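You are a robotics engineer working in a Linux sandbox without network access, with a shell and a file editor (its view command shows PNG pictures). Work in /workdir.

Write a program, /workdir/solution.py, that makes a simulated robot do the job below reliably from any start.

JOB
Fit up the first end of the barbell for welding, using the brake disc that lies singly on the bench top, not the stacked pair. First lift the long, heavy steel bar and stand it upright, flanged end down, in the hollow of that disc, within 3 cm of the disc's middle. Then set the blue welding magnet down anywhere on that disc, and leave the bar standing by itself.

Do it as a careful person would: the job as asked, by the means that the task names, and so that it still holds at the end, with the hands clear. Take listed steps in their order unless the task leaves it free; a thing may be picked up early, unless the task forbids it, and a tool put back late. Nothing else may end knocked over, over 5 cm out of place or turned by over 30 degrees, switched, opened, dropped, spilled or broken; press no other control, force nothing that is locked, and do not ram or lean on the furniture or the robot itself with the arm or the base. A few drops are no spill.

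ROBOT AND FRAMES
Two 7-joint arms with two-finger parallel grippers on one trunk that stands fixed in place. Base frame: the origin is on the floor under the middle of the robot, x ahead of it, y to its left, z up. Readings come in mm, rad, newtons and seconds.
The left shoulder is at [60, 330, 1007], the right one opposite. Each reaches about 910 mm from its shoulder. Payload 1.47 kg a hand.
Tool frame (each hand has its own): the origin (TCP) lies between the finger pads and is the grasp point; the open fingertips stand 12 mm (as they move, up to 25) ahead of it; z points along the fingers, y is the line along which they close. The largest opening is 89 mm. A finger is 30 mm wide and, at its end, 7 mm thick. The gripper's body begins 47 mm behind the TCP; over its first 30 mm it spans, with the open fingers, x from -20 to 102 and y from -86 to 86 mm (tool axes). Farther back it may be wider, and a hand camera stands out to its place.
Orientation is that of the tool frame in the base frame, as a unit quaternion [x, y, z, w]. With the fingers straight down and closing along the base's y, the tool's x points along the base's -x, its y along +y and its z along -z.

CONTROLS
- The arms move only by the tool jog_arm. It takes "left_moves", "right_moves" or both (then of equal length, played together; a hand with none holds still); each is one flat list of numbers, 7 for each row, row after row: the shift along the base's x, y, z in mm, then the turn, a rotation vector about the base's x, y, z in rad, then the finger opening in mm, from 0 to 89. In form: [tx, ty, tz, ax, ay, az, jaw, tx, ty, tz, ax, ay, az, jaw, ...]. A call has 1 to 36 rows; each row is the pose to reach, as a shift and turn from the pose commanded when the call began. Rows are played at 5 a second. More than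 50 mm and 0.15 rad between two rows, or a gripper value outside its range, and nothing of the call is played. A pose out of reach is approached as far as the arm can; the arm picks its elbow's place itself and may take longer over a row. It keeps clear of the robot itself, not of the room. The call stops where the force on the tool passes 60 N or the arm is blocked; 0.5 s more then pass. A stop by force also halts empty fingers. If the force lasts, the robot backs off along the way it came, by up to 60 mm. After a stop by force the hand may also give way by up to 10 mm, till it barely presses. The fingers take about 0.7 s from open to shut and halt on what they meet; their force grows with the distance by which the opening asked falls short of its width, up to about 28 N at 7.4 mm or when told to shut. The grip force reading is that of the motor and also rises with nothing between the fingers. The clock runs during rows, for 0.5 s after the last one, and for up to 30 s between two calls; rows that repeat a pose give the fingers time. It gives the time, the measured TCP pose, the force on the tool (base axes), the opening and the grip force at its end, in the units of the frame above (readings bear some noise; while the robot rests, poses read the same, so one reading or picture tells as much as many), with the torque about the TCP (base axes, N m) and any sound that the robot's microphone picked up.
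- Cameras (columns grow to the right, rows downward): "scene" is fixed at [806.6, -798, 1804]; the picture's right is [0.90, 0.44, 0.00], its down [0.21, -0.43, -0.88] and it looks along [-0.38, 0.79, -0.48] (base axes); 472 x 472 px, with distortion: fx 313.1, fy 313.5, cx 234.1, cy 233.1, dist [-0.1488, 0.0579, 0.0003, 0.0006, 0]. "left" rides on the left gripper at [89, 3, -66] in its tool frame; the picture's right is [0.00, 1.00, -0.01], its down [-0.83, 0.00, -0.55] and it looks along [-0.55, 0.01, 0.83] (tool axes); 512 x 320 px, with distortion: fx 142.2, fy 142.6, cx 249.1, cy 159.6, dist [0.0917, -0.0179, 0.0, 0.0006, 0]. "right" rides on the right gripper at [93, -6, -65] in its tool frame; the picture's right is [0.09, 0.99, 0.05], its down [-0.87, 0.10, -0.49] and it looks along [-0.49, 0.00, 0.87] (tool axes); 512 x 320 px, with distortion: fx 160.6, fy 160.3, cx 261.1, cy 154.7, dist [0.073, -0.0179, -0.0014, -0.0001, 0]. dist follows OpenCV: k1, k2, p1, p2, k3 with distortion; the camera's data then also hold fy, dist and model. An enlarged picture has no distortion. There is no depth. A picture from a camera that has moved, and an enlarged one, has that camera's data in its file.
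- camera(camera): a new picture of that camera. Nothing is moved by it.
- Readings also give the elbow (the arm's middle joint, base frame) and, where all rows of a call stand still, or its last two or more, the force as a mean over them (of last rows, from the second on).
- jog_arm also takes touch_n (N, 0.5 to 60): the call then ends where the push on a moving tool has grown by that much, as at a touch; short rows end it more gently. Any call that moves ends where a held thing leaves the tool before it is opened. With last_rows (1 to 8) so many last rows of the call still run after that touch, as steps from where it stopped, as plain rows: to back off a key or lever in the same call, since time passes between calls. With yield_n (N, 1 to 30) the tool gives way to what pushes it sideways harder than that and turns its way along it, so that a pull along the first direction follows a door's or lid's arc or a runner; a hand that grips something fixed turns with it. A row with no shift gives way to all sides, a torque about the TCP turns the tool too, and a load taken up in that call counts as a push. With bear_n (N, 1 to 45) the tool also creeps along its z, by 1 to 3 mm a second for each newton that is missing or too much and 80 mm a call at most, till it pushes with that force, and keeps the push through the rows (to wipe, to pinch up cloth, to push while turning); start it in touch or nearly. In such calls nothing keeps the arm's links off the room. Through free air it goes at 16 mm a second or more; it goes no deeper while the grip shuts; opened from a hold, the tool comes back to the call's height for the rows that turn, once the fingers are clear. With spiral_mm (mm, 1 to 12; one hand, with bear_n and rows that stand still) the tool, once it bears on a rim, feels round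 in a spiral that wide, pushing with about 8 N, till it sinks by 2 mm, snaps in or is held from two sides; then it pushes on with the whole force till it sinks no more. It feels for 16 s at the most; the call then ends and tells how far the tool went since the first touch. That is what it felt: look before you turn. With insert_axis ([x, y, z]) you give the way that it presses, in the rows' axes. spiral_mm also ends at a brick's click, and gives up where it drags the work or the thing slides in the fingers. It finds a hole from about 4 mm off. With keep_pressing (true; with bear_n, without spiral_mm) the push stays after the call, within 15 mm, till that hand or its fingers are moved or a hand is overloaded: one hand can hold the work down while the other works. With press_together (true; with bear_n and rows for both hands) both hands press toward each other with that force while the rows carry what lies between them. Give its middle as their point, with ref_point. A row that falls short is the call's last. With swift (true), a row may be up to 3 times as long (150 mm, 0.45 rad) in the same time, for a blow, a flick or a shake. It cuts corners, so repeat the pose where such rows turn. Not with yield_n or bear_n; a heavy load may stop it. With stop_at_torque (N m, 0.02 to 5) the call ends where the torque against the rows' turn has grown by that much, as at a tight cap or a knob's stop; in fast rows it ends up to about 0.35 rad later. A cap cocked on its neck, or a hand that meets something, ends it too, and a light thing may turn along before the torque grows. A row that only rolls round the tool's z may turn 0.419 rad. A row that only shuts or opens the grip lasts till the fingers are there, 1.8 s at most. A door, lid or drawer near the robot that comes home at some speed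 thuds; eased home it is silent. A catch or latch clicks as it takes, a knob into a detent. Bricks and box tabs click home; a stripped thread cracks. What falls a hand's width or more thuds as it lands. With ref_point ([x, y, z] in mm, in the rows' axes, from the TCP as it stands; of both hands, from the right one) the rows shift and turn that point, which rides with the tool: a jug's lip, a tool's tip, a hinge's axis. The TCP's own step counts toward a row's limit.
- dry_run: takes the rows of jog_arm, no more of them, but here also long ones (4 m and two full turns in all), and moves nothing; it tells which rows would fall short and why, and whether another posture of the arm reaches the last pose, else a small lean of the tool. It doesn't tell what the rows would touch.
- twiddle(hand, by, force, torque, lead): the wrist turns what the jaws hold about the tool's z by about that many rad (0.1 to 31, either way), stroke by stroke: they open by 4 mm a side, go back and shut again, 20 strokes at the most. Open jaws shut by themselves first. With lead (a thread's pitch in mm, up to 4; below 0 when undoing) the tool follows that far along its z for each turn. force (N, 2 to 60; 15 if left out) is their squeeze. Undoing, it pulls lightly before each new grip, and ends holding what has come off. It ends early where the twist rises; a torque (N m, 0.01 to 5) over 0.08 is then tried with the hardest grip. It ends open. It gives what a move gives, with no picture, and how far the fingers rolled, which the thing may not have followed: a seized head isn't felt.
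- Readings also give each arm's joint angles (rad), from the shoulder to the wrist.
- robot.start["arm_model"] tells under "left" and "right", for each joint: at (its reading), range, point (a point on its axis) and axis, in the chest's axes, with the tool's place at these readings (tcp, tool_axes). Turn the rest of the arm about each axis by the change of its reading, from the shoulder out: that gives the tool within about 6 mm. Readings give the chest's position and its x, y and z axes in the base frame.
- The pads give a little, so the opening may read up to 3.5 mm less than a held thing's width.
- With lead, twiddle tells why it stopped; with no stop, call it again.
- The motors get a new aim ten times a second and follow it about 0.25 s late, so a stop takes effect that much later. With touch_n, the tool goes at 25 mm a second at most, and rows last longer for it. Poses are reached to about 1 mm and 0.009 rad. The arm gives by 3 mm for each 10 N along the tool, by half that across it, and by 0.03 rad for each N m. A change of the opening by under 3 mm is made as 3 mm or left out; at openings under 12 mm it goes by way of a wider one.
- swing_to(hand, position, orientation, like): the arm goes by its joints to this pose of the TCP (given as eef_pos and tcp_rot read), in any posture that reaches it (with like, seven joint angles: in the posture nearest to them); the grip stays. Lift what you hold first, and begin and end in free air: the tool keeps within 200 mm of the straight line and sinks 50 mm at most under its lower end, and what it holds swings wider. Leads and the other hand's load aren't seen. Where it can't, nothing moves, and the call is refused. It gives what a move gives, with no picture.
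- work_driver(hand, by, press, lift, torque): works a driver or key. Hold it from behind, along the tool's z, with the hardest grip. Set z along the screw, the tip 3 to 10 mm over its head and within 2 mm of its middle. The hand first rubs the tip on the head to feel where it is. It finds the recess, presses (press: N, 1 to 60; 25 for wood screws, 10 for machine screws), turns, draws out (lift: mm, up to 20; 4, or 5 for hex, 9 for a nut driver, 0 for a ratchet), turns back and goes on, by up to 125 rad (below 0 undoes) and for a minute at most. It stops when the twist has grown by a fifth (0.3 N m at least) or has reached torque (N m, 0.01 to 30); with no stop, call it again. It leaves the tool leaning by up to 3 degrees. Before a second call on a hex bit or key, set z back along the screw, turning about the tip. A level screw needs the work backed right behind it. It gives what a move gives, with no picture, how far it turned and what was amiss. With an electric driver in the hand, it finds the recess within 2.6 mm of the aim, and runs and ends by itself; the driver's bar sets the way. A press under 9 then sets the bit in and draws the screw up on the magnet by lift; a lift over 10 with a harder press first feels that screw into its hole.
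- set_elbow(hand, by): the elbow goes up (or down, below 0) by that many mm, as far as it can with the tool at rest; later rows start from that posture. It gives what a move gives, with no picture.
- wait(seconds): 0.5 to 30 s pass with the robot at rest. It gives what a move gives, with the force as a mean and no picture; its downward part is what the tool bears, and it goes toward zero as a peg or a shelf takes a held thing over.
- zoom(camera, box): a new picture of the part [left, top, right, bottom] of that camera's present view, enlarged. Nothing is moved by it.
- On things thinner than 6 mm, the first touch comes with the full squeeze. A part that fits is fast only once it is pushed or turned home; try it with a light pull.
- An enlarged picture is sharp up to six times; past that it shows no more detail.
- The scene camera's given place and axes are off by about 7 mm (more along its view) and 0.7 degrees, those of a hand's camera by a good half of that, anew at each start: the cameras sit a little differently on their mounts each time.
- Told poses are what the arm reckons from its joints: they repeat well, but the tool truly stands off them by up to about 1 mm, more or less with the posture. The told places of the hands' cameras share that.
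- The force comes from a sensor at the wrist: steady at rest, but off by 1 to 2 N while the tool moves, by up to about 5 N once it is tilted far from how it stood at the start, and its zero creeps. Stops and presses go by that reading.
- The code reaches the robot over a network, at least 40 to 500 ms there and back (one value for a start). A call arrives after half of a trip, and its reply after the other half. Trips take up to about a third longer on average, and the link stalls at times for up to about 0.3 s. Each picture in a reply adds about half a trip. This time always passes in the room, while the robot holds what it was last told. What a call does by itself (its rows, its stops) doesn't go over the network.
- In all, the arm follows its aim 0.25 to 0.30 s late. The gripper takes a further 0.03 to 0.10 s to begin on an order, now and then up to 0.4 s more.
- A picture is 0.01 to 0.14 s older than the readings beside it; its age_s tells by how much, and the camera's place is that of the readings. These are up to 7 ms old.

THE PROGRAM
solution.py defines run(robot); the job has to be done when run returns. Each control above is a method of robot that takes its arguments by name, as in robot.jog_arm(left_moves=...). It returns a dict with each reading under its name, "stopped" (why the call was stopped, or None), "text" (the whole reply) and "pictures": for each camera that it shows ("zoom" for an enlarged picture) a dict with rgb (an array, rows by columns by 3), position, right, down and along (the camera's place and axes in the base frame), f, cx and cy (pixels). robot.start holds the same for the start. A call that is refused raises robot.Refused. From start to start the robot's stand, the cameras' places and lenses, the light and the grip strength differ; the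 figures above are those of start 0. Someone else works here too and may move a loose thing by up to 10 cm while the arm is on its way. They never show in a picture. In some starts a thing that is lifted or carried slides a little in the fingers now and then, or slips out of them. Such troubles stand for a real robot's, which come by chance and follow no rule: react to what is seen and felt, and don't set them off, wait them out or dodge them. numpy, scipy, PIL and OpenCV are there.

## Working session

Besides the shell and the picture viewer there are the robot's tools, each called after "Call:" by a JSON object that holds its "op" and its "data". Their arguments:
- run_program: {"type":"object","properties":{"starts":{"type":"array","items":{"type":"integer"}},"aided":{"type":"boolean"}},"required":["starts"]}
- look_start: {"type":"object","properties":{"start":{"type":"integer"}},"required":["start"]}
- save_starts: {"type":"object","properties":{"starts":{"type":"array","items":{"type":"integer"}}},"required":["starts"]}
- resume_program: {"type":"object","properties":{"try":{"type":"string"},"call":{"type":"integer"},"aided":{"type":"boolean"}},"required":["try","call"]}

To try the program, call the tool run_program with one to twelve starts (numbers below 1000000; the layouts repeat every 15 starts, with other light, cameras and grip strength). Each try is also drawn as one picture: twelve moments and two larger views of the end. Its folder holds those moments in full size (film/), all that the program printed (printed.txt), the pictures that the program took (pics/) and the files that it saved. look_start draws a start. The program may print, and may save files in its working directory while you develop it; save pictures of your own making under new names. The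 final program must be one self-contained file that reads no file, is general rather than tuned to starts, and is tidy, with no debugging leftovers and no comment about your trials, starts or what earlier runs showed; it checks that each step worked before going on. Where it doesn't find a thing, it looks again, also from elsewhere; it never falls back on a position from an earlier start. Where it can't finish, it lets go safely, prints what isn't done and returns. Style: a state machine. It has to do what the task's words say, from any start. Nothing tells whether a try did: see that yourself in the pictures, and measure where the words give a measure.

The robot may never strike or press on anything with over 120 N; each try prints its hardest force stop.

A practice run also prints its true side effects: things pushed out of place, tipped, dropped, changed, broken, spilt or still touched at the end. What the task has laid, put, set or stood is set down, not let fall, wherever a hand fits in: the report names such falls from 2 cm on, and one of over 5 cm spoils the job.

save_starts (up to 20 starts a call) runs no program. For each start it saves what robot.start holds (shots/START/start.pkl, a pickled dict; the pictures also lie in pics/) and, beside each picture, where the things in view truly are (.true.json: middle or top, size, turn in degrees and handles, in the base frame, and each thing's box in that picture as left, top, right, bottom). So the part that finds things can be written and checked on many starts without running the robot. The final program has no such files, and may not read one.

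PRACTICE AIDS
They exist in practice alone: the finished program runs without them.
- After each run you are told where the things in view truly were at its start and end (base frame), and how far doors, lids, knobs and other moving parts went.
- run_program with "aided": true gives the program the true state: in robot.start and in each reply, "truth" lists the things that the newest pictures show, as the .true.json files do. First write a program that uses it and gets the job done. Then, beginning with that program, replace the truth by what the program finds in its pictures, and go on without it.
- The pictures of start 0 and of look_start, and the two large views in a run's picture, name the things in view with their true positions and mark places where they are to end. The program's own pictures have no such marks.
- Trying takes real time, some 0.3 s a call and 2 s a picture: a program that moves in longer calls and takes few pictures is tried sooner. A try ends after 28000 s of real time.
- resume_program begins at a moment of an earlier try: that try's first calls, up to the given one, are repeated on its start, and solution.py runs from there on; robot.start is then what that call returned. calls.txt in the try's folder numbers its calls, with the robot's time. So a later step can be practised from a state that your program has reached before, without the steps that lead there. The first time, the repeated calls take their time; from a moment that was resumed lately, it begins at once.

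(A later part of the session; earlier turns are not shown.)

Call:
{"op": "look_start", "data": {"start": 6}}

```text
time: 0.0
left_eef_pos: [327.0, 330.0, 1229.6]
left_tcp_rot: [0.0, 1.0, 0.0, 0.0]
left_ft_force: [0.0, 0.0, 0.0]
left_torque: [0.0, 0.0, 0.0]
left_width: 88.7
left_gripper_force: 0.1
left_joint angles: [1.564, -0.915, -0.569, 1.688, -0.559, 2.204, -2.304]
left_elbow: [87.0, 535.0, 1220.9]
right_eef_pos: [327.0, -329.5, 1229.6]
right_tcp_rot: [0.0, 1.0, 0.0, 0.0]
right_ft_force: [0.0, 0.0, 0.0]
right_torque: [0.0, 0.0, 0.0]
right_width: 88.7
right_gripper_force: 0.1
right_joint angles: [1.136, -0.73, -0.52, 1.724, -0.38, 2.046, -2.59]
right_elbow: [16.0, -486.9, 1256.0]
chest position: [-0.1, -0.0, 1006.8]
chest axes: [[1.0, 0.0, 0.0], [0.0, 1.0, 0.0], [0.0, 0.0, 1.0]]
pictures: runs/002_start6/pics/000_scene.png, runs/002_start6/pics/000_right.png, runs/002_start6/pics/000_left.png
```

Call:
{"op": "look_start", "data": {"start": 14}}

```text
time: 0.0
left_eef_pos: [326.9, 330.0, 1229.7]
left_tcp_rot: [0.0, 1.0, 0.0, 0.0]
left_ft_force: [0.0, 0.0, 0.0]
left_torque: [0.0, 0.0, 0.0]
left_width: 88.7
left_gripper_force: 0.0
left_joint angles: [1.562, -0.915, -0.569, 1.688, -0.559, 2.203, -2.304]
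left_elbow: [86.9, 535.0, 1221.1]
right_eef_pos: [326.9, -330.0, 1229.4]
right_tcp_rot: [0.0, 1.0, 0.0, 0.0]
right_ft_force: [0.0, 0.0, 0.0]
right_torque: [0.0, 0.0, 0.0]
right_width: 88.7
right_gripper_force: 0.0
right_joint angles: [1.136, -0.73, -0.52, 1.724, -0.382, 2.046, -2.59]
right_elbow: [16.0, -487.0, 1255.9]
chest position: [0.1, 0.2, 1007.2]
chest axes: [[1.0, 0.0, 0.0], [0.0, 1.0, 0.0], [0.0, 0.0, 1.0]]
pictures: runs/003_start14/pics/000_scene.png, runs/003_start14/pics/000_right.png, runs/003_start14/pics/000_left.png
```

```bash
cd /workdir && cat shots/6/pics/*.true.json
```

```text
{"time_s": 0.0, "things": [{"name": "steel barbell bar", "centre": [454.0, 316.0, 1360.0], "size": [75.0, 75.0, 992.0], "yaw": -104.0, "tilt": 0, "foot_top_z": [864.0, 1857.0], "box": [202, 155, 255, 341]}, {"name": "rusty disc hub", "top": [545.0, 74.0, 894.0], "size": [79.0, 79.0], "yaw": -101.0}, {"name": "welding magnet", "centre": [418.0, -155.0, 872.0], "size": [93.0, 14.0, 93.0], "yaw": -89.0, "tilt": 90, "foot_top_z": [864.0, 879.0], "box": [37, 128, 88, 163]}, {"name": "brake disc", "centre": [543.0, 69.0, 909.0], "size": [262.0, 262.0, 45.0], "yaw": -88.0, "tilt": 19, "foot_top_z": [833.0, 985.0], "box": [107, 152, 192, 242]}, {"name": "welding gauntlet", "centre": [302.0, 410.0, 878.0], "corners": [[429.0, 307.0, 878.0], [309.0, 564.0, 885.0], [172.0, 471.0, 867.0], [346.0, 255.0, 873.0]], "top_z": 905.0, "box": [216, 30, 372, 161]}, {"name": "welding gauntlet", "centre": [485.0, 556.0, 878.0], "corners": [[626.0, 460.0, 880.0], [452.0, 709.0, 883.0], [345.0, 607.0, 884.0], [541.0, 400.0, 881.0]], "top_z": 905.0, "box": [267, 128, 405, 221]}, {"name": "brake disc", "centre": [616.0, 254.0, 887.0], "size": [262.0, 262.0, 45.0], "yaw": 142.0, "tilt": 0, "foot_top_z":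 [864.0, 909.0], "box": [183, 178, 262, 249]}]}{"time_s": 0.0, "things": [{"name": "steel barbell bar", "centre": [454.0, 316.0, 1360.0], "size": [75.0, 75.0, 992.0], "yaw": -104.0, "tilt": 0, "foot_top_z": [864.0, 1857.0], "box": [465, 121, 563, 210]}, {"name": "rusty disc hub", "top": [545.0, 74.0, 894.0], "size": [79.0, 79.0], "yaw": -101.0}, {"name": "welding magnet", "centre": [418.0, -155.0, 872.0], "size": [93.0, 14.0, 93.0], "yaw": -89.0, "tilt": 90, "foot_top_z": [864.0, 879.0], "box": [290, 98, 327, 135]}, {"name": "brake disc", "centre": [543.0, 69.0, 909.0], "size": [262.0, 262.0, 45.0], "yaw": -88.0, "tilt": 19, "foot_top_z": [833.0, 985.0], "box": [331, 120, 456, 210]}, {"name": "welding gauntlet", "centre": [302.0, 410.0, 878.0], "corners": [[429.0, 307.0, 878.0], [309.0, 564.0, 885.0], [172.0, 471.0, 867.0], [346.0, 255.0, 873.0]], "top_z": 905.0, "box": [481, 31, 563, 131]}, {"name": "welding gauntlet", "centre": [485.0, 556.0, 878.0], "corners": [[626.0, 460.0, 880.0], [452.0, 709.0, 883.0], [345.0, 607.0, 884.0], [541.0, 400.0, 881.0]], "top_z": 905.0, "box": [483, 103, 562, 185]}, {"name": "brake disc", "centre": [616.0, 254.0, 887.0], "size": [262.0, 262.0, 45.0], "yaw": 142.0, "tilt": 0, "foot_top_z": [864.0, 909.0], "box": [393, 147, 489, 215]}]}{"time_s": 0.0, "things": [{"name": "steel barbell bar", "centre": [454.0, 316.0, 1360.0], "size": [75.0, 75.0, 992.0], "yaw": -104.0, "tilt": 0, "foot_top_z": [864.0, 1857.0], "box": [259, 63, 295, 312]}, {"name": "rusty disc hub", "top": [545.0, 74.0, 894.0], "size": [79.0, 79.0], "yaw": -101.0}, {"name": "welding magnet", "centre": [418.0, -155.0, 872.0], "size": [93.0, 14.0, 93.0], "yaw": -89.0, "tilt": 90, "foot_top_z": [864.0, 879.0], "box": [210, 381, 240, 407]}, {"name": "brake disc", "centre": [543.0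, 69.0, 909.0], "size": [262.0, 262.0, 45.0], "yaw": -88.0, "tilt": 19, "foot_top_z": [833.0, 985.0], "box": [241, 312, 310, 379]}, {"name": "welding gauntlet", "centre": [302.0, 410.0, 878.0], "corners": [[429.0, 307.0, 878.0], [309.0, 564.0, 885.0], [172.0, 471.0, 867.0], [346.0, 255.0, 873.0]], "top_z": 905.0, "box": [219, 259, 263, 310]}, {"name": "welding gauntlet", "centre": [485.0, 556.0, 878.0], "corners": [[626.0, 460.0, 880.0], [452.0, 709.0, 883.0], [345.0, 607.0, 884.0], [541.0, 400.0, 881.0]], "top_z": 905.0, "box": [261, 249, 312, 296]}, {"name": "brake disc", "centre": [616.0, 254.0, 887.0], "size": [262.0, 262.0, 45.0], "yaw": 142.0, "tilt": 0, "foot_top_z": [864.0, 909.0], "box": [271, 295, 334, 344]}]}
```

```bash
cd /workdir && python3 -c "
from PIL import Image
W=Image.new('RGB',(944+1024,1280))
W.paste(Image.open('runs/002_start6/pics/000_scene.png').resize((944,944),Image.LANCZOS),(0,0))
W.paste(Image.open('shots/6/pics/000_left.png').resize((1024,640),Image.LANCZOS),(944,0))
W.paste(Image.open('shots/6/pics/000_right.png').resize((1024,640),Image.LANCZOS),(944,640))
W.save('dev/a.png')
"
```

```text
(no output)
```

View /workdir/dev/a.png

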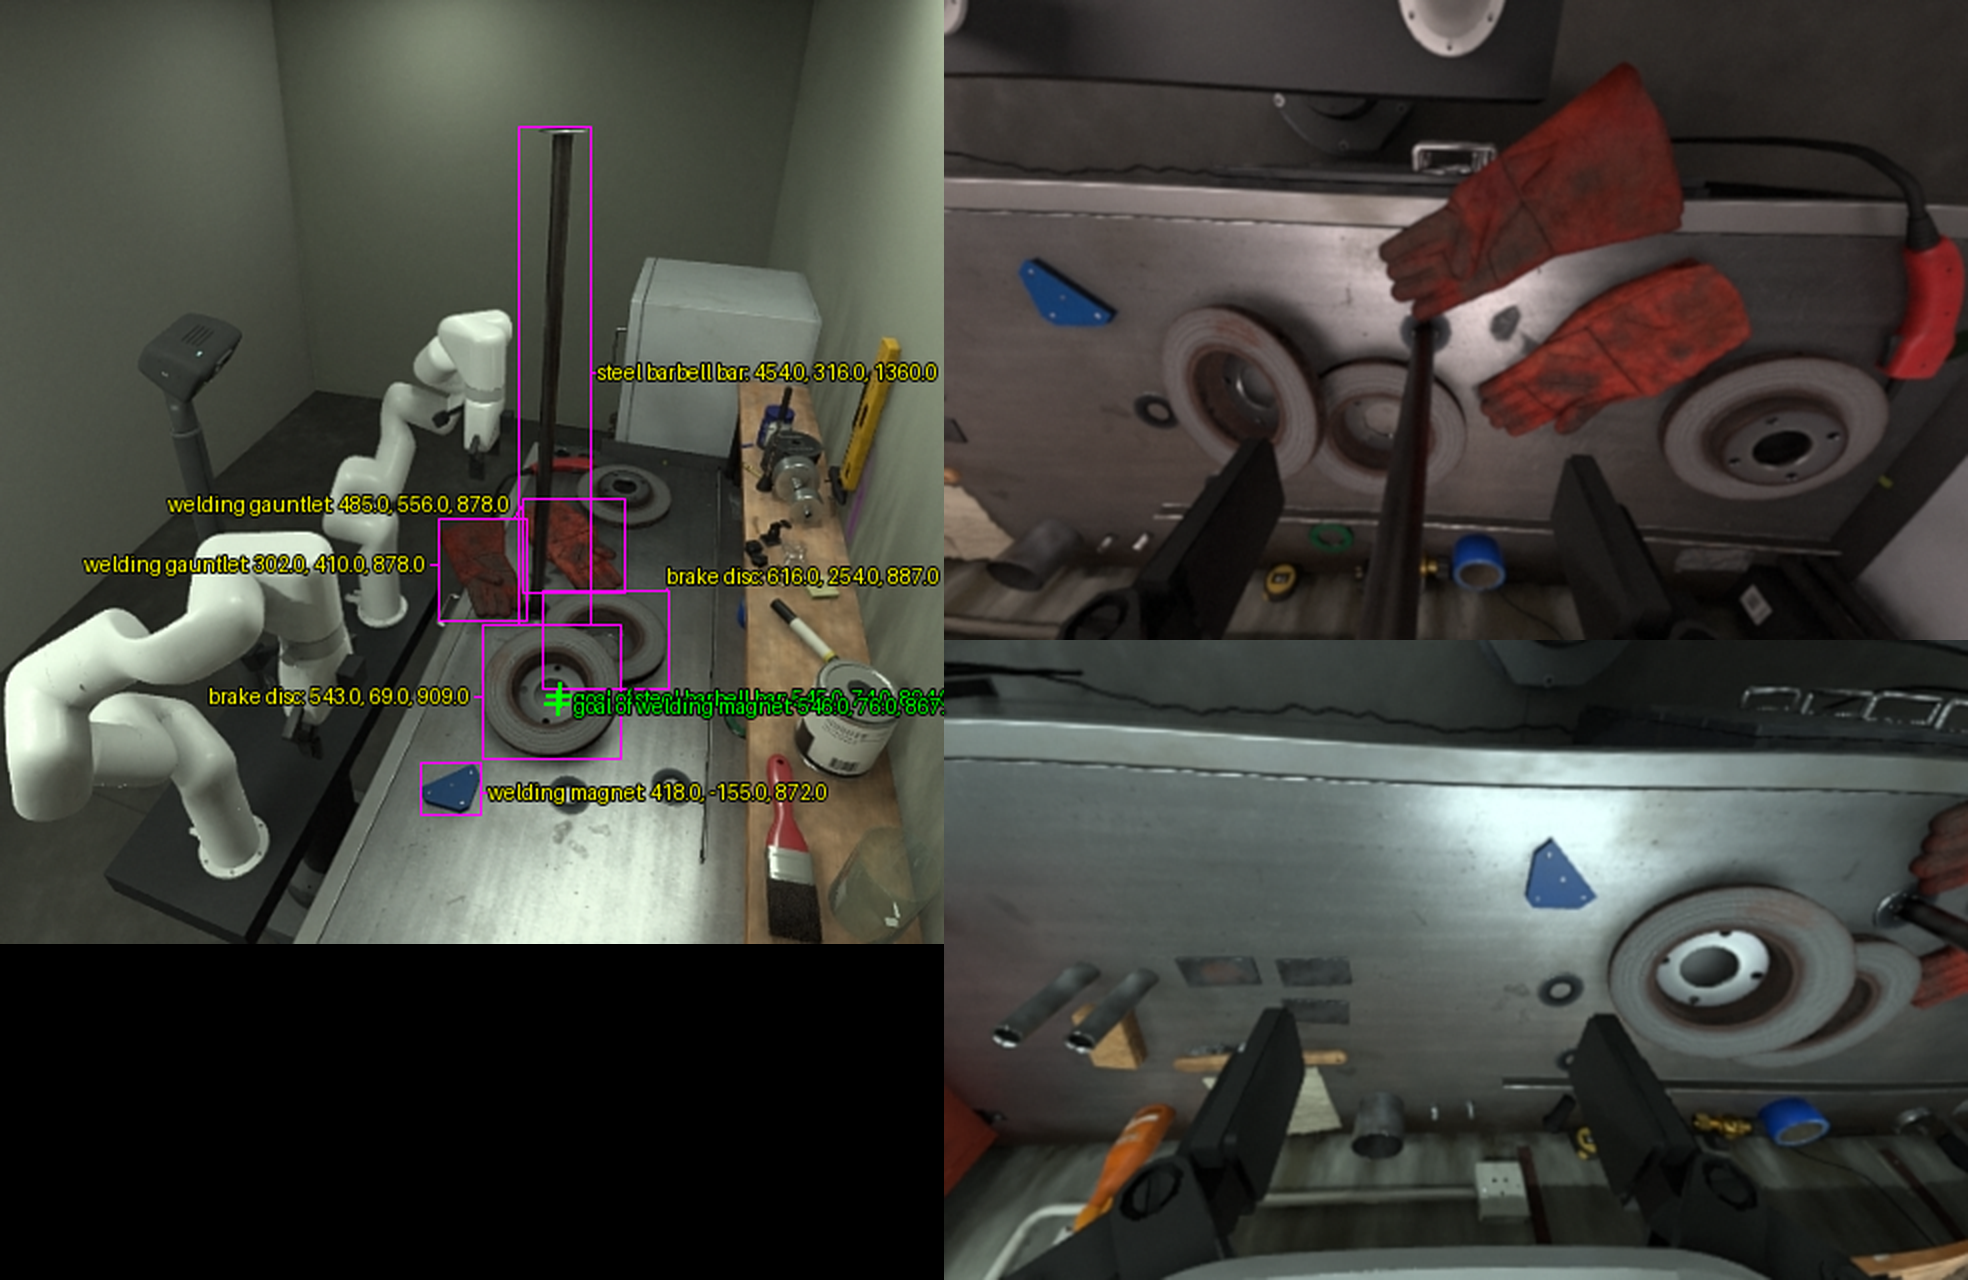

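Call:
{"op": "save_starts", "data": {"starts": [20,21,22,23,24,25,26,27,28,29,36,51,66,44,59,42,30,31,32,33]}}

```text
shots/20: start.pkl, pics/000_scene.true.json, pics/000_right.true.json, pics/000_left.true.json
shots/21: start.pkl, pics/000_scene.true.json, pics/000_right.true.json, pics/000_left.true.json
shots/22: start.pkl, pics/000_scene.true.json, pics/000_right.true.json, pics/000_left.true.json
shots/23: start.pkl, pics/000_scene.true.json, pics/000_right.true.json, pics/000_left.true.json
shots/24: start.pkl, pics/000_scene.true.json, pics/000_right.true.json, pics/000_left.true.json
shots/25: start.pkl, pics/000_scene.true.json, pics/000_right.true.json, pics/000_left.true.json
shots/26: start.pkl, pics/000_scene.true.json, pics/000_right.true.json, pics/000_left.true.json
shots/27: start.pkl, pics/000_scene.true.json, pics/000_right.true.json, pics/000_left.true.json
shots/28: start.pkl, pics/000_scene.true.json, pics/000_right.true.json, pics/000_left.true.json
shots/29: start.pkl, pics/000_scene.true.json, pics/000_right.true.json, pics/000_left.true.json
shots/36: start.pkl, pics/000_scene.true.json, pics/000_right.true.json, pics/000_left.true.json
shots/51: start.pkl, pics/000_scene.true.json, pics/000_right.true.json, pics/000_left.true.json
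shots/66: start.pkl, pics/000_scene.true.json, pics/000_right.true.json, pics/000_left.true.json
shots/44: start.pkl, pics/000_scene.true.json, pics/000_right.true.json, pics/000_left.true.json
shots/59: start.pkl, pics/000_scene.true.json, pics/000_right.true.json, pics/000_left.true.json
shots/42: start.pkl, pics/000_scene.true.json, pics/000_right.true.json, pics/000_left.true.json
shots/30: start.pkl, pics/000_scene.true.json, pics/000_right.true.json, pics/000_left.true.json
shots/31: start.pkl, pics/000_scene.true.json, pics/000_right.true.json, pics/000_left.true.json
shots/32: start.pkl, pics/000_scene.true.json, pics/000_right.true.json, pics/000_left.true.json
shots/33: start.pkl, pics/000_scene.true.json, pics/000_right.true.json, pics/000_left.true.json
```

```bash
cd /workdir && cat > dev/tab2.py <<'E'
import json,pickle,sys,glob
def things(s):
    T=[]
    for c in ['scene','left','right']:
        for t in json.load(open(f'/workdir/shots/{s}/pics/000_{c}.true.json'))['things']:
            k=(t['name'],tuple(t.get('centre',t.get('top'))))
            if k not in [x[0] for x in T]: T.append((k,t))
    return [t for k,t in T]
if __name__=='__main__':
  ss=[int(a) for a in sys.argv[1:]] or sorted((int(x.split('/')[-1]) for x in glob.glob('/workdir/shots/*')),key=lambda s:(s%15,s))
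  for s in ss:
    T=things(s)
    st=pickle.load(open(f'/workdir/shots/{s}/start.pkl','rb'))
    o=f"{s%15:2d} {s:3d} cam{[int(v) for v in st['pictures']['scene']['position']]} "
    for t in T:
        if t['name'] in('steel barbell bar','welding magnet','brake disc'):
            o+=f"{t['name'].split()[-1][:3]}{[int(v) for v in t['centre']]}/{int(t['yaw'])}/{t['tilt']} "
    print(o.replace(', ',','))
E
python3 dev/tab2.py; python3 -c "
from PIL import Image
W=Image.new('RGB',(472*4,472*2))
for i,s in enumerate([21,36,51,66,16,18,29,44]):
    W.paste(Image.open(f'shots/{s}/pics/000_scene.png'),(472*(i%4),472*(i//4)))
W.save(f'dev/m0.png')
"
```

```text
 0   0 cam[806,-798,1804] bar[550,232,1329]/-84/0 mag[531,-211,855]/-84/90 dis[625,3,870]/-84/0 
 0  15 cam[673,-584,2101] bar[550,232,1329]/-84/0 mag[531,-211,855]/-84/90 dis[625,3,870]/-84/0 
 0  30 cam[865,739,1911] bar[550,232,1329]/-84/0 mag[531,-211,855]/-84/90 dis[625,3,870]/-84/0 
 1   1 cam[660,-630,2184] bar[475,323,1395]/-94/0 mag[366,-167,900]/-94/90 dis[513,53,916]/-94/0 
 1  16 cam[-312,576,1939] bar[475,323,1395]/-94/0 mag[366,-167,900]/-94/90 dis[513,53,916]/-94/0 
 1  31 cam[-337,864,2240] bar[475,323,1395]/-94/0 mag[366,-167,900]/-94/90 dis[513,53,916]/-94/0 
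 2   2 cam[740,567,2166] bar[514,194,1398]/-96/0 mag[402,-234,900]/-96/90 dis[538,-45,916]/-96/0 
 2  17 cam[650,-599,2188] bar[514,194,1398]/-96/0 mag[402,-234,900]/-96/90 dis[538,-45,916]/-96/0 
 2  32 cam[724,790,1936] bar[514,194,1398]/-96/0 mag[402,-234,900]/-96/90 dis[538,-45,916]/-96/0 
 3   3 cam[609,880,1937] bar[552,300,1387]/-92/0 mag[469,-136,890]/-92/90 dis[593,62,906]/-92/0 
 3  18 cam[-185,562,1975] bar[552,300,1387]/-92/0 mag[469,-136,890]/-92/90 dis[593,62,906]/-92/0 
 3  33 cam[759,-576,2213] bar[552,300,1387]/-92/0 mag[469,-136,890]/-92/90 dis[593,62,906]/-92/0 
 4   4 cam[788,-741,1962] bar[529,316,1332]/-87/0 mag[481,-120,853]/-87/90 dis[587,85,868]/-87/0 
 4  19 cam[914,-593,2041] bar[529,316,1332]/-87/0 mag[481,-120,853]/-87/90 dis[587,85,868]/-87/0 
 5   5 cam[1014,-812,2099] bar[580,164,1520]/-90/0 mag[505,-334,976]/-90/90 dis[636,-103,993]/-90/0 
 5  20 cam[1012,-698,2230] bar[580,164,1520]/-90/0 mag[505,-334,976]/-90/90 dis[636,-103,993]/-90/0 
 6   6 cam[679,-799,1963] bar[454,316,1360]/-104/0 mag[418,-155,872]/-89/90 dis[543,69,909]/-88/19 dis[616,254,887]/142/0 
 6  21 cam[678,707,2104] bar[454,316,1360]/-104/0 mag[418,-155,872]/-89/90 dis[542,67,909]/-88/19 dis[616,254,887]/142/0 
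 6  36 cam[808,-749,1960] bar[454,316,1360]/-104/0 mag[418,-155,872]/-89/90 dis[542,67,909]/-88/19 dis[616,254,887]/142/0 
 6  51 cam[390,-893,1871] bar[454,316,1360]/-104/0 mag[418,-155,872]/-89/90 dis[542,66,909]/-88/18 dis[615,254,887]/142/0 
 6  66 cam[820,-629,2083] bar[454,316,1360]/-104/0 mag[418,-155,872]/-89/90 dis[542,66,909]/-88/19 dis[616,254,887]/142/0 
 7   7 cam[657,-609,1800] bar[487,297,1215]/-89/0 mag[427,-143,781]/-89/90 dis[540,62,794]/-89/0 
 7  22 cam[817,-461,1891] bar[487,297,1215]/-89/0 mag[427,-143,781]/-89/90 dis[540,62,794]/-89/0 
 8   8 cam[517,-526,1992] bar[502,287,1231]/-88/0 mag[452,-167,793]/-88/90 dis[563,47,806]/-88/0 
 8  23 cam[593,-783,1823] bar[502,287,1231]/-88/0 mag[452,-167,793]/-88/90 dis[563,47,806]/-88/0 
 9   9 cam[775,-527,2264] bar[480,276,1435]/-96/0 mag[360,-167,921]/-96/90 dis[503,28,937]/-96/0 
 9  24 cam[803,743,2046] bar[480,276,1435]/-96/0 mag[360,-167,921]/-96/90 dis[503,28,937]/-96/0 
10  10 cam[793,-700,1845] bar[560,187,1239]/-95/0 mag[451,-244,794]/-95/90 dis[586,-52,808]/-95/0 
10  25 cam[742,-572,1981] bar[560,187,1239]/-95/0 mag[451,-244,794]/-95/90 dis[586,-52,808]/-95/0 
11  11 cam[836,-453,2161] bar[509,364,1323]/-90/0 mag[438,-118,850]/-90/90 dis[564,105,864]/-90/0 
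11  26 cam[-237,601,1869] bar[509,364,1323]/-90/0 mag[438,-118,850]/-90/90 dis[564,105,864]/-90/0 
12  12 cam[733,-761,2208] bar[585,540,1516]/-84/0 mag[560,30,972]/-84/90 dis[669,276,989]/-84/0 
12  27 cam[975,-904,1736] bar[585,540,1516]/-84/0 mag[560,30,972]/-84/90 dis[669,276,989]/-84/0 
12  42 cam[1115,-655,2123] bar[585,540,1516]/-84/0 mag[560,30,972]/-84/90 dis[669,276,989]/-84/0 
13  13 cam[750,648,1813] bar[473,220,1213]/-92/0 mag[390,-210,779]/-92/90 dis[513,-14,792]/-92/0 
13  28 cam[809,-549,1867] bar[473,220,1213]/-92/0 mag[390,-210,779]/-92/90 dis[513,-14,792]/-92/0 
14  14 cam[1200,500,2327] bar[250,739,1566]/-39/0 mag[593,366,1006]/-39/90 dis[495,615,1024]/-39/0 
14  29 cam[1343,-144,1966] bar[250,739,1566]/-39/0 mag[593,366,1006]/-39/90 dis[495,615,1024]/-39/0 
14  44 cam[1299,159,2215] bar[250,739,1566]/-39/0 mag[593,366,1006]/-39/90 dis[495,615,1024]/-39/0 
14  59 cam[1231,530,2280] bar[250,739,1566]/-39/0 mag[593,366,1006]/-39/90 dis[495,615,1024]/-39/0 
```

View /workdir/dev/m0.png

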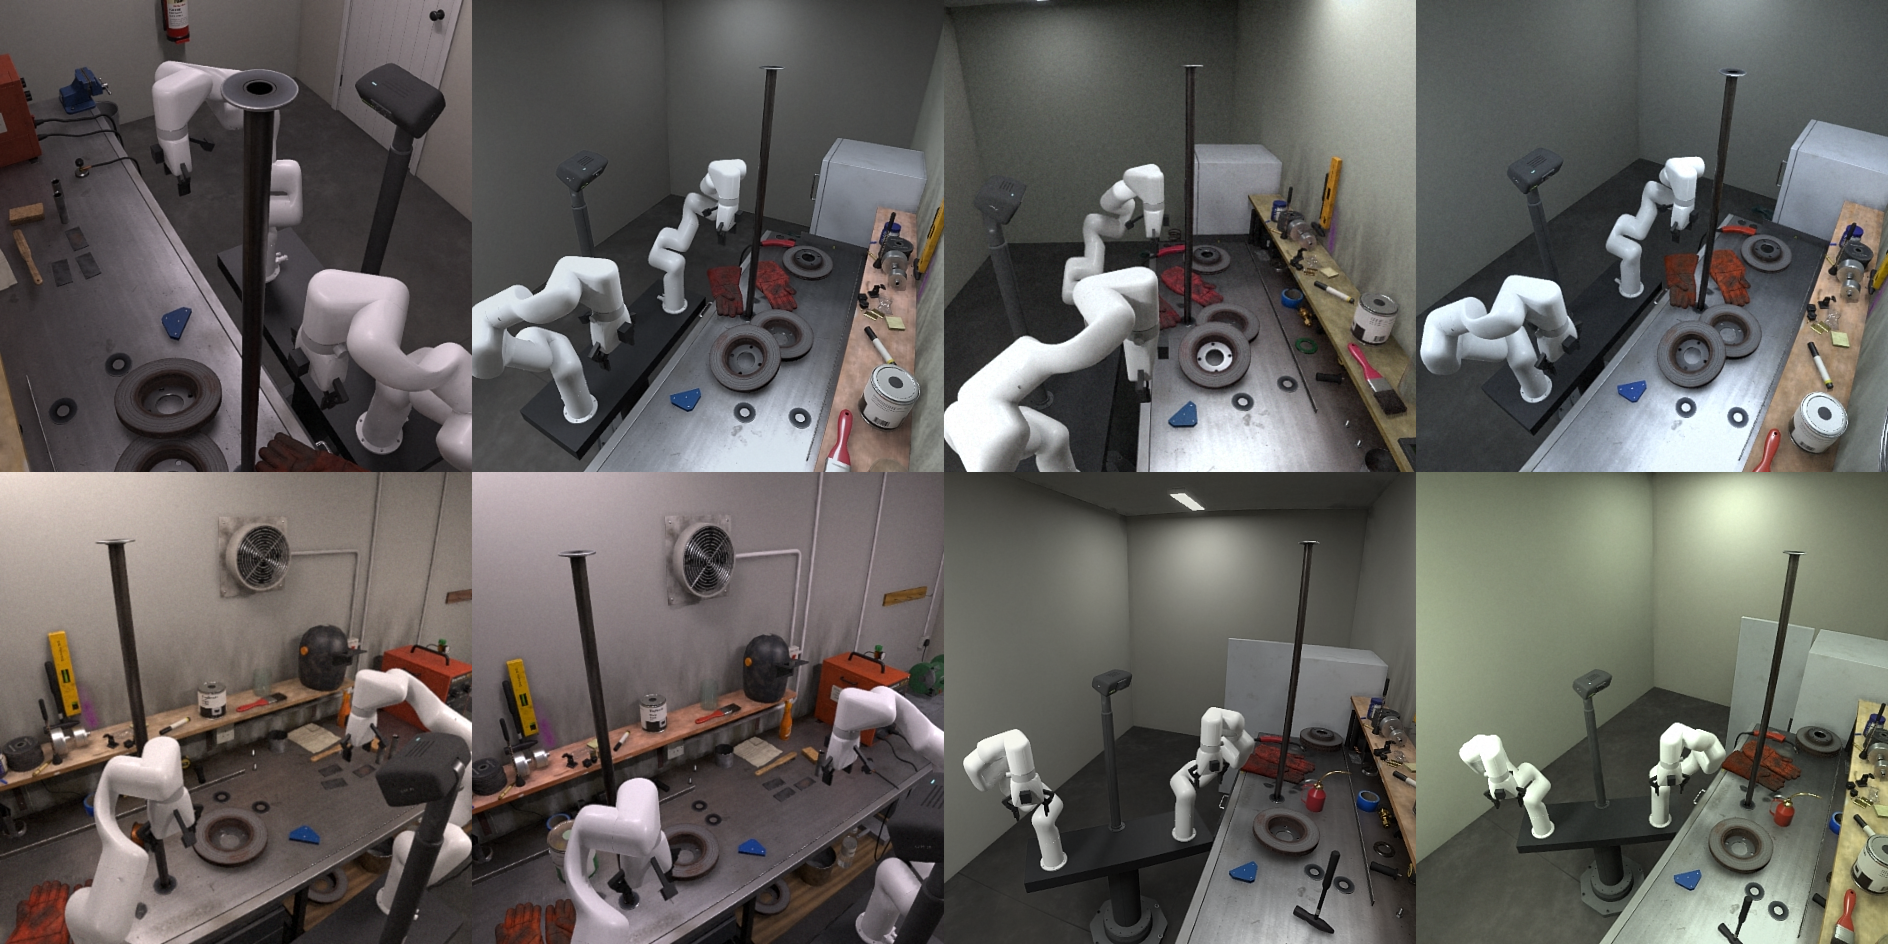

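```bash
cd /workdir && cat > dev/base.py <<'E'
import numpy as np, pickle
from scipy.spatial.transform import Rotation as Rot
np.set_printoptions(precision=3,suppress=True,linewidth=160)
class R:
    def __init__(s,robot):
        s.r=robot; s.last=robot.start; s.jaw={'left':89,'right':89}; s.n=0
    def pose(s,h):
        return np.array(s.last[h+'_eef_pos']),Rot.from_quat(s.last[h+'_tcp_rot'])
    def rows(s,h,p,q=None,jaw=None,step=40,astep=0.13,n=None):
        p0,q0=s.pose(h)
        d=np.array(p)-p0; a=np.zeros(3) if q is None else (q*q0.inv()).as_rotvec()
        if jaw is not None: s.jaw[h]=jaw
        n=n or int(max(1,np.ceil(np.linalg.norm(d)/step),np.ceil(np.linalg.norm(a)/astep)))
        return [float(v) for i in range(1,n+1) for v in [*(d*i/n),*(a*i/n),s.jaw[h]]]
    def move(s,h,p,q=None,jaw=None,step=40,astep=0.13,n=None,**k):
        rows=s.rows(h,p,q,jaw,step,astep,n)
        s.last=s.r.jog_arm(**{h+'_moves':rows},**k)
        s.show(h); return s.last
    def show(s,h):
        l=s.last
        print(h,'t',l['time'],'p',l[h+'_eef_pos'],'F',l[h+'_ft_force'],'T',l[h+'_torque'],'w',l[h+'_width'],l[h+'_gripper_force'],'q',l[h+'_joint angles'],'el',l[h+'_elbow'],l['stopped'],list(l.get('pictures',{})))
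    def wait(s,h,t=1):
        s.last=s.r.wait(seconds=t); s.show(h)
    def pic(s,c,box=None,name=None):
        o=s.r.camera(camera=c) if box is None else s.r.zoom(camera=c,box=[int(b) for b in box])
        p=o['pictures'][c if box is None else 'zoom']
        s.n+=1
        pickle.dump(o,open(f'p{s.n:02d}_{name or c}.pkl','wb'))
        return p
def proj(c,P):
    d=np.array(P)-c['position']; z=d@c['along']; x=d@c['right']/z; y=d@c['down']/z
    k=c.get('dist'); 
    if k is not None:
        r2=x*x+y*y; g=1+k[0]*r2+k[1]*r2*r2; x=x*g;y=y*g
    return np.array([c['f']*x+c['cx'],c.get('fy',c['f'])*y+c['cy']]).T
def frame(z,x):
    z=np.array(z,float);z/=np.linalg.norm(z);x=np.array(x,float);x-=z*(x@z);x/=np.linalg.norm(x)
    return Rot.from_matrix(np.c_[x,np.cross(z,x),z])
def tr(o,name):
    return [t for t in o['truth'] if t['name']==name][0]
E
cat > dev/e1.py <<'E'
def run(robot):
    r=R(robot)
    print(robot.start['truth'])
    bar=np.array(tr(robot.start,'steel barbell bar')['centre']); mag=np.array(tr(robot.start,'welding magnet')['centre']); hub=np.array(tr(robot.start,'rusty disc hub')['top'])
    r.move('right',mag+[30,0,130])
    print(r.last['text'])
    p=r.pic('right'); u=proj(p,mag); z=r.pic('right',[u[0]-60,u[1]-60,u[0]+60,u[1]+60])
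    print({k:(v if k!='rgb' else v.shape) for k,v in z.items()})
    r.move('right',hub+[0,-30,200])
    p=r.pic('right'); u=proj(p,hub); z=r.pic('right',[u[0]-130,max(0,u[1]-100),u[0]+130,u[1]+100])
    print({k:(v if k!='rgb' else v.shape) for k,v in z.items()})
    r.move('right',hub+[-150,-230,200],frame([0.3,0.5,-0.8],[-0.5,-0.8,0]))
    p=r.pic('right')
    d=bar-[60,330,0]; d[2]=0; d/=np.linalg.norm(d)
    g=bar+[0,0,70]
    q=frame(d,[0,0,-1])
    print(robot.dry_run(left_moves=r.rows('left',g-d*120,q))['text'])
    r.move('left',g-d*120,q)
    r.pic('left'); r.pic('scene')
    r.move('left',g,q,step=20)
    r.pic('left')
    r.move('left',g,jaw=0,n=5)
    r.wait('left')
    r.move('left',g+[0,0,15],step=3)
    r.wait('left')
    r.move('left',g+[0,0,60],step=10)
    r.wait('left',3)
    o=robot.camera(camera='scene'); print(o['truth']); print(o['text'])
    r.pic('left'); r.pic('right')
    t=np.r_[hub[:2],g[2]+60]
    r.move('left',t,step=15)
    r.wait('left',1)
    o=robot.camera(camera='scene'); print(o['truth'])
    r.pic('right')
    r.move('left',t-[0,0,70],step=5,touch_n=8)
    print(r.last['text'])
    r.wait('left',1)
    r.pic('right')
    r.move('left',r.pose('left')[0],jaw=89,n=5)
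    r.move('left',r.pose('left')[0]-d*100)
    r.pic('right')
E
cat dev/base.py dev/e1.py > solution.py
```

```text
(no output)
```

Call:
{"op": "run_program", "data": {"starts": [0], "aided": true}}

```text
start 0: the program ran to its end; ended at 46 s after 33 calls; force stops 0; side effects: bar tipped; helmet tipped; degreaser tipped; stub was pushed out of place; degreaser was pushed out of place; sander was pushed out of place; picture: runs/005_start0/film.png
truly, at the start (base frame, mm): steel barbell bar middle [550.0, 232.0, 1329.0], turned -84.0 degrees; rusty disc hub top [625.0, 3.0, 854.0], turned -96.0 degrees; welding magnet middle [531.0, -211.0, 855.0], turned -84.0 degrees; brake disc middle [625.0, 3.0, 870.0], turned -84.0 degrees; welding gauntlet middle [456.0, 399.0, 861.0]
truly, at the end (base frame, mm): steel barbell bar middle [639.0, -321.0, 898.0], turned -10.0 degrees; rusty disc hub top [625.0, 4.0, 854.0], turned -96.0 degrees; welding magnet middle [531.0, -211.0, 855.0], turned -84.0 degrees; brake disc middle [625.0, 4.0, 870.0], turned -84.0 degrees; large steel washer middle [761.0, -126.0, 850.0], turned -71.0 degrees; large steel washer middle [841.0, -158.0, 850.0], turned -124.0 degrees
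truly, parts that move: front hinge leaf turns from 0 (shut) to 180 (open) degrees: -0 at the start, -0 to -0 on the way, -0 at the end; back hinge leaf turns from 0 (shut) to 180 (open) degrees: -0 at the start, -0 to -0 on the way, -0 at the end
': [846.0, 1802.0]}, {'name': 'rusty disc hub', 'top': [625.0, 3.0, 854.0], 'size': [72.0, 72.0], 'yaw': -96.0}, {'name': 'welding magnet', 'centre': [531.0, -211.0, 855.0], 'size': [84.0, 13.0, 84.0], 'yaw': -84.0, 'tilt': 90, 'foot_top_z': [848.0, 861.0]}, {'name': 'brake disc', 'centre': [625.0, 3.0, 870.0], 'size': [237.0, 237.0, 43.0], 'yaw': -84.0, 'tilt': 0, 'foot_top_z': [848.0, 891.0]}, {'name': 'large steel washer', 'centre': [761.0, -126.0, 850.0], 'size': [68.0, 68.0, 4.0], 'yaw': -71.0, 'tilt': 0, 'foot_top_z': [848.0, 852.0]}, {'name': 'large steel washer', 'centre': [841.0, -158.0, 850.0], 'size': [68.0, 68.0, 4.0], 'yaw': -124.0, 'tilt': 0, 'foot_top_z': [848.0, 852.0]}]
left t 38.5 p [624.2, 3.5, 1461.6] F [-4.2, -1.9, -7.7] T [1.05, 0.07, 0.5] w 31.5 27.7 q [2.611, -0.646, -1.269, 1.337, -1.972, 0.988, -2.068] el [227.1, 370.1, 1249.9] stopped in row 3 (left hand): the force on the tool changed by as much as was asked; the commanded pose now lies on the row's line, as far along as the tool got []
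time: 38.5
left_eef_pos: [624.2, 3.5, 1461.6]
left_tcp_rot: [0.088, 0.704, -0.054, 0.703]
left_ft_force: [-4.2, -1.9, -7.7]
left_torque: [1.05, 0.07, 0.5]
left_width: 31.5
left_gripper_force: 27.7
left_joint angles: [2.611, -0.646, -1.269, 1.337, -1.972, 0.988, -2.068]
left_elbow: [227.1, 370.1, 1249.9]
right_eef_pos: [474.5, -226.6, 1054.3]
right_tcp_rot: [-0.457, 0.834, 0.157, 0.266]
right_ft_force: [0.7, 0.4, -0.9]
right_torque: [0.04, 0.05, 0.05]
right_width: 88.8
right_gripper_force: 0.1
right_joint angles: [-1.21, 1.833, 2.311, 2.299, -1.29, 1.663, -3.053]
right_elbow: [198.9, -590.2, 965.0]
left joints allow a turn about the tool's z of: [1.047, -5.411]
chest position: [0.4, -0.1, 1007.1]
chest axes: [[1.0, 0.0, -0.0002], [0.0, 1.0, 0.0], [0.0002, 0.0, 1.0]]
stopped in row 3 (left hand): the force on the tool changed by as much as was asked; the commanded pose now lies on the row's line, as far along as the tool got
left t 40.2 p [623.4, 3.4, 1462.0] F [-4.0, -1.7, -8.3] T [1.07, 0.14, 0.45] w 32.5 28.2 q [2.613, -0.644, -1.271, 1.337, -1.972, 0.991, -2.047] el [227.0, 368.9, 1251.0] None []
left t 43.0 p [622.9, 2.4, 1462.6] F [-3.7, -5.8, 1.0] T [0.12, 0.23, 0.58] w 88.8 0.7 q [2.618, -0.641, -1.276, 1.332, -1.967, 0.991, -2.049] el [226.0, 367.9, 1251.0] None []
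left t 45.5 p [527.2, 22.6, 1458.3] F [-4.8, -3.1, 1.5] T [0.05, 0.22, 0.59] w 88.8 0.1 q [2.236, -0.654, -0.864, 1.67, -1.927, 1.143, -1.925] el [184.9, 425.0, 1260.0] None []
```

```bash
cd /workdir/runs/005_start0 && ls . pics; cut -c1-330 printed.txt | head -60
```

```text
.:
calls.txt
film
film.png
p01_right.pkl
p02_right.pkl
p03_right.pkl
p04_right.pkl
p05_right.pkl
p06_left.pkl
p07_scene.pkl
p08_left.pkl
p09_left.pkl
p10_right.pkl
p11_right.pkl
p12_right.pkl
p13_right.pkl
pics
printed.txt
solution.py

pics:
000_left.json
000_left.png
000_right.json
000_right.png
000_scene.json
000_scene.png
002_right.json
002_right.png
003_zoom.json
003_zoom.png
006_right.json
006_right.png
007_zoom.json
007_zoom.png
009_right.json
009_right.png
013_left.json
013_left.png
014_scene.json
014_scene.png
016_left.json
016_left.png
025_scene.json
025_scene.png
026_left.json
026_left.png
027_right.json
027_right.png
031_scene.json
031_scene.png
032_right.json
032_right.png
035_right.json
035_right.png
039_right.json
039_right.png
[{'name': 'steel barbell bar', 'centre': [550.0, 232.0, 1329.0], 'size': [68.0, 68.0, 961.0], 'yaw': -84.0, 'tilt': 0, 'foot_top_z': [848.0, 1809.0]}, {'name': 'rusty disc hub', 'top': [625.0, 3.0, 854.0], 'size': [72.0, 72.0], 'yaw': -96.0}, {'name': 'welding magnet', 'centre': [531.0, -211.0, 855.0], 'size': [84.0, 13.0, 84.0]
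right t 2.5 p [560.8, -210.9, 984.3] F [0.2, 0.4, 0.1] T [-0.06, -0.01, 0.01] w 88.8 0.1 q [1.122, 0.243, -0.981, 1.812, 0.213, 1.208, -3.061] el [142.2, -260.0, 1284.1] None []
time: 2.5
left_eef_pos: [326.9, 330.2, 1229.8]
left_tcp_rot: [0.0, 1.0, 0.0, 0.001]
left_ft_force: [-0.2, 0.1, 0.1]
left_torque: [0.01, -0.02, 0.01]
left_width: 88.8
left_gripper_force: 0.0
left_joint angles: [1.562, -0.915, -0.569, 1.688, -0.559, 2.203, -2.304]
left_elbow: [86.9, 534.9, 1221.1]
right_eef_pos: [560.8, -210.9, 984.3]
right_tcp_rot: [0.0, 1.0, -0.001, -0.003]
right_ft_force: [0.2, 0.4, 0.1]
right_torque: [-0.06, -0.01, 0.01]
right_width: 88.8
right_gripper_force: 0.1
right_joint angles: [1.122, 0.243, -0.981, 1.812, 0.213, 1.208, -3.061]
right_elbow: [142.2, -260.0, 1284.1]
right joints allow a turn about the tool's z of: [6.283, 0.0]
chest position: [0.2, -0.1, 1007.1]
chest axes: [[1.0, 0.0001, 0.0], [-0.0001, 1.0, 0.0], [0.0, 0.0, 1.0]]
{'position': array([ 467.6, -216.6, 1049.7]), 'right': array([-0.086,  0.995, -0.052]), 'down': array([0.866, 0.101, 0.49 ]), 'along': array([ 0.492, -0.003, -0.87 ]), 'f': 435.3, 'cx': 235.1, 'cy': 243.1, 'age_s': 0.025, 'rgb': (320, 512, 3)}
right t 5.1 p [625.4, -26.3, 1053.7] F [-0.3, 0.2, 0.0] T [-0.03, -0.03, 0.01] w 88.8 0.0 q [0.791, 0.798, -0.73, 0.752, 0.503, 1.717, -2.829] el [251.9, -186.0, 1184.1] None []
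{'position': array([ 531.8,  -32.6, 1119.7]), 'right': array([-0.086,  0.995, -0.052]), 'down': array([0.866, 0.101, 0.49 ]), 'along': array([ 0.493, -0.003, -0.87 ]), 'f': 264.3, 'cx': 220.1, 'cy': 202.2, 'age_s': 0.03, 'rgb': (320, 512, 3)}
right t 9.8 p [474.5, -226.4, 1054.7] F [0.4, 0.6, -0.9] T [0.0, 0.02, 0.02] w 88.8 0.1 q [-1.21, 1.833, 2.313, 2.299, -1.292, 1.663, -3.053] el [199.9, -589.9, 965.0] None []
every row is in reach
left t 13.5 p [431.6, 255.6, 1399.4] F [-4.4, -3.0, 1.8] T [0.06, 0.26, 0.56] w 88.8 0.1 q [1.606, -1.335, -0.403, 2.306, -1.758, 1.138, -2.162] el [90.0, 603.1, 1122.0] None []
left t 16.2 p [550.8, 231.7, 1398.5] F [-4.5, -2.9, 1.7] T [0.06, 0.23, 0.56] w 88.8 0.1 q [1.798, -1.187, -0.7, 2.066, -1.972, 0.995, -2.129] el [151.0, 572.0, 1153.9] None []
left t 18.7 p [550.1, 232.1, 1398.2] F [-3.8, -3.4, 1.9] T [0.09, 0.3, 0.6] w 27.2 27.7 q [1.792, -1.187, -0.698, 2.07, -1.972, 0.993, -2.126] el [150.1, 573.1, 1154.1] None []
left t 20.4 p [550.6, 231.9, 1398.2] F [-3.5, -3.7, 1.8] T [-0.06, 0.15, 0.61] w 27.2 28.3 q [1.794, -1.185, -0.7, 2.068, -1.97, 0.993, -2.128] el [150.2, 572.0, 1155.0] None []
left t 23.2 p [549.7, 232.7, 1414.2] F [-4.5, -3.3, -16.9] T [0.02, 0.17, 0.63] w 27.2 28.3 q [1.813, -1.161, -0.682, 2.019, -1.939, 1.011, -2.161] el [153.0, 567.1, 1160.9] None []
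left t 24.9 p [549.7, 232.5, 1414.1] F [-4.3, -3.2, -17.0] T [0.03, 0.17, 0.61] w 27.2 28.5 q [1.813, -1.159, -0.682, 2.019, -1.937, 1.011, -2.161] el [153.0, 567.1, 1160.9] None []
left t 26.7 p [549.4, 231.8, 1459.0] F [-3.9, -3.2, -15.9] T [0.1, 0.22, 0.58] w 27.2 27.8 q [1.862, -1.079, -0.654, 1.874, -1.866, 1.03, -2.236] el [158.9, 548.9, 1181.8] None []
left t 30.3 p [549.7, 231.8, 1459.3] F [-3.8, -3.3, -17.1] T [0.01, 0.17, 0.62] w 27.2 27.8 q [1.864, -1.077, -0.654, 1.873, -1.866, 1.03, -2.236] el [158.9, 548.9, 1181.8] None []
[{'name': 'steel barbell bar', 'centre': [548.0, 232.0, 1329.0], 'size': [68.0, 68.0, 961.0], 'yaw': -90.0, 'tilt': 0, 'foot_top_z': [849.0, 1810.0]}, {'name': 'rusty disc hub', 'top': [625.0, 3.0, 854.0], 'size': [72.0, 72.0], 'yaw': -96.0}, {'name': 'welding magnet', 'centre': [531.0, -211.0, 855.0], 'size': [84.0, 13.0, 84.0]
taken
left t 35.1 p [624.4, 4.2, 1460.1] F [-4.5, -0.3, -13.1] T [1.06, 0.16, 0.45] w 32.5 27.5 q [2.611, -0.653, -1.264, 1.342, -1.981, 0.998, -2.046] el [228.0, 370.0, 1250.0] None []
left t 36.8 p [623.3, 2.9, 1461.3] F [-4.4, -0.8, -12.9] T [1.05, 0.15, 0.45] w 32.5 28.1 q [2.613, -0.651, -1.264, 1.34, -1.981, 0.997, -2.047] el [228.0, 370.0, 1250.0] None []
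[{'name': 'steel barbell bar', 'centre': [612.0, 33.0, 1324.0], 'size': [68.0, 68.0, 961.0], 'yaw': -92.0, 'tilt': 13, 'foot_top_z': [846.0, 1802.0]}, {'name': 'rusty disc hub', 'top': [625.0, 3.0, 854.0], 'size': [72.0, 72.0], 'yaw': -96.0}, {'name': 'welding magnet', 'centre': [531.0, -211.0, 855.0], 'size': [84.0, 13.0, 84.0]
left t 38.5 p [624.2, 3.5, 1461.6] F [-4.2, -1.9, -7.7] T [1.05, 0.07, 0.5] w 31.5 27.7 q [2.611, -0.646, -1.269, 1.337, -1.972, 0.988, -2.068] el [227.1, 370.1, 1249.9] stopped in row 3 (left hand): the force on the tool changed by as much as was asked; the commanded pose now lies on the row's line, as far along as the tool got
time: 38.5
left_eef_pos: [624.2, 3.5, 1461.6]
left_tcp_rot: [0.088, 0.704, -0.054, 0.703]
left_ft_force: [-4.2, -1.9, -7.7]
left_torque: [1.05, 0.07, 0.5]
left_width: 31.5
left_gripper_force: 27.7
left_joint angles: [2.611, -0.646, -1.269, 1.337, -1.972, 0.988, -2.068]
left_elbow: [227.1, 370.1, 1249.9]
right_eef_pos: [474.5, -226.6, 1054.3]
right_tcp_rot: [-0.457, 0.834, 0.157, 0.266]
right_ft_force: [0.7, 0.4, -0.9]
right_torque: [0.04, 0.05, 0.05]
right_width: 88.8
right_gripper_force: 0.1
right_joint angles: [-1.21, 1.833, 2.311, 2.299, -1.29, 1.663, -3.053]
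right_elbow: [198.9, -590.2, 965.0]
left joints allow a turn about the tool's z of: [1.047, -5.411]
chest position: [0.4, -0.1, 1007.1]
```

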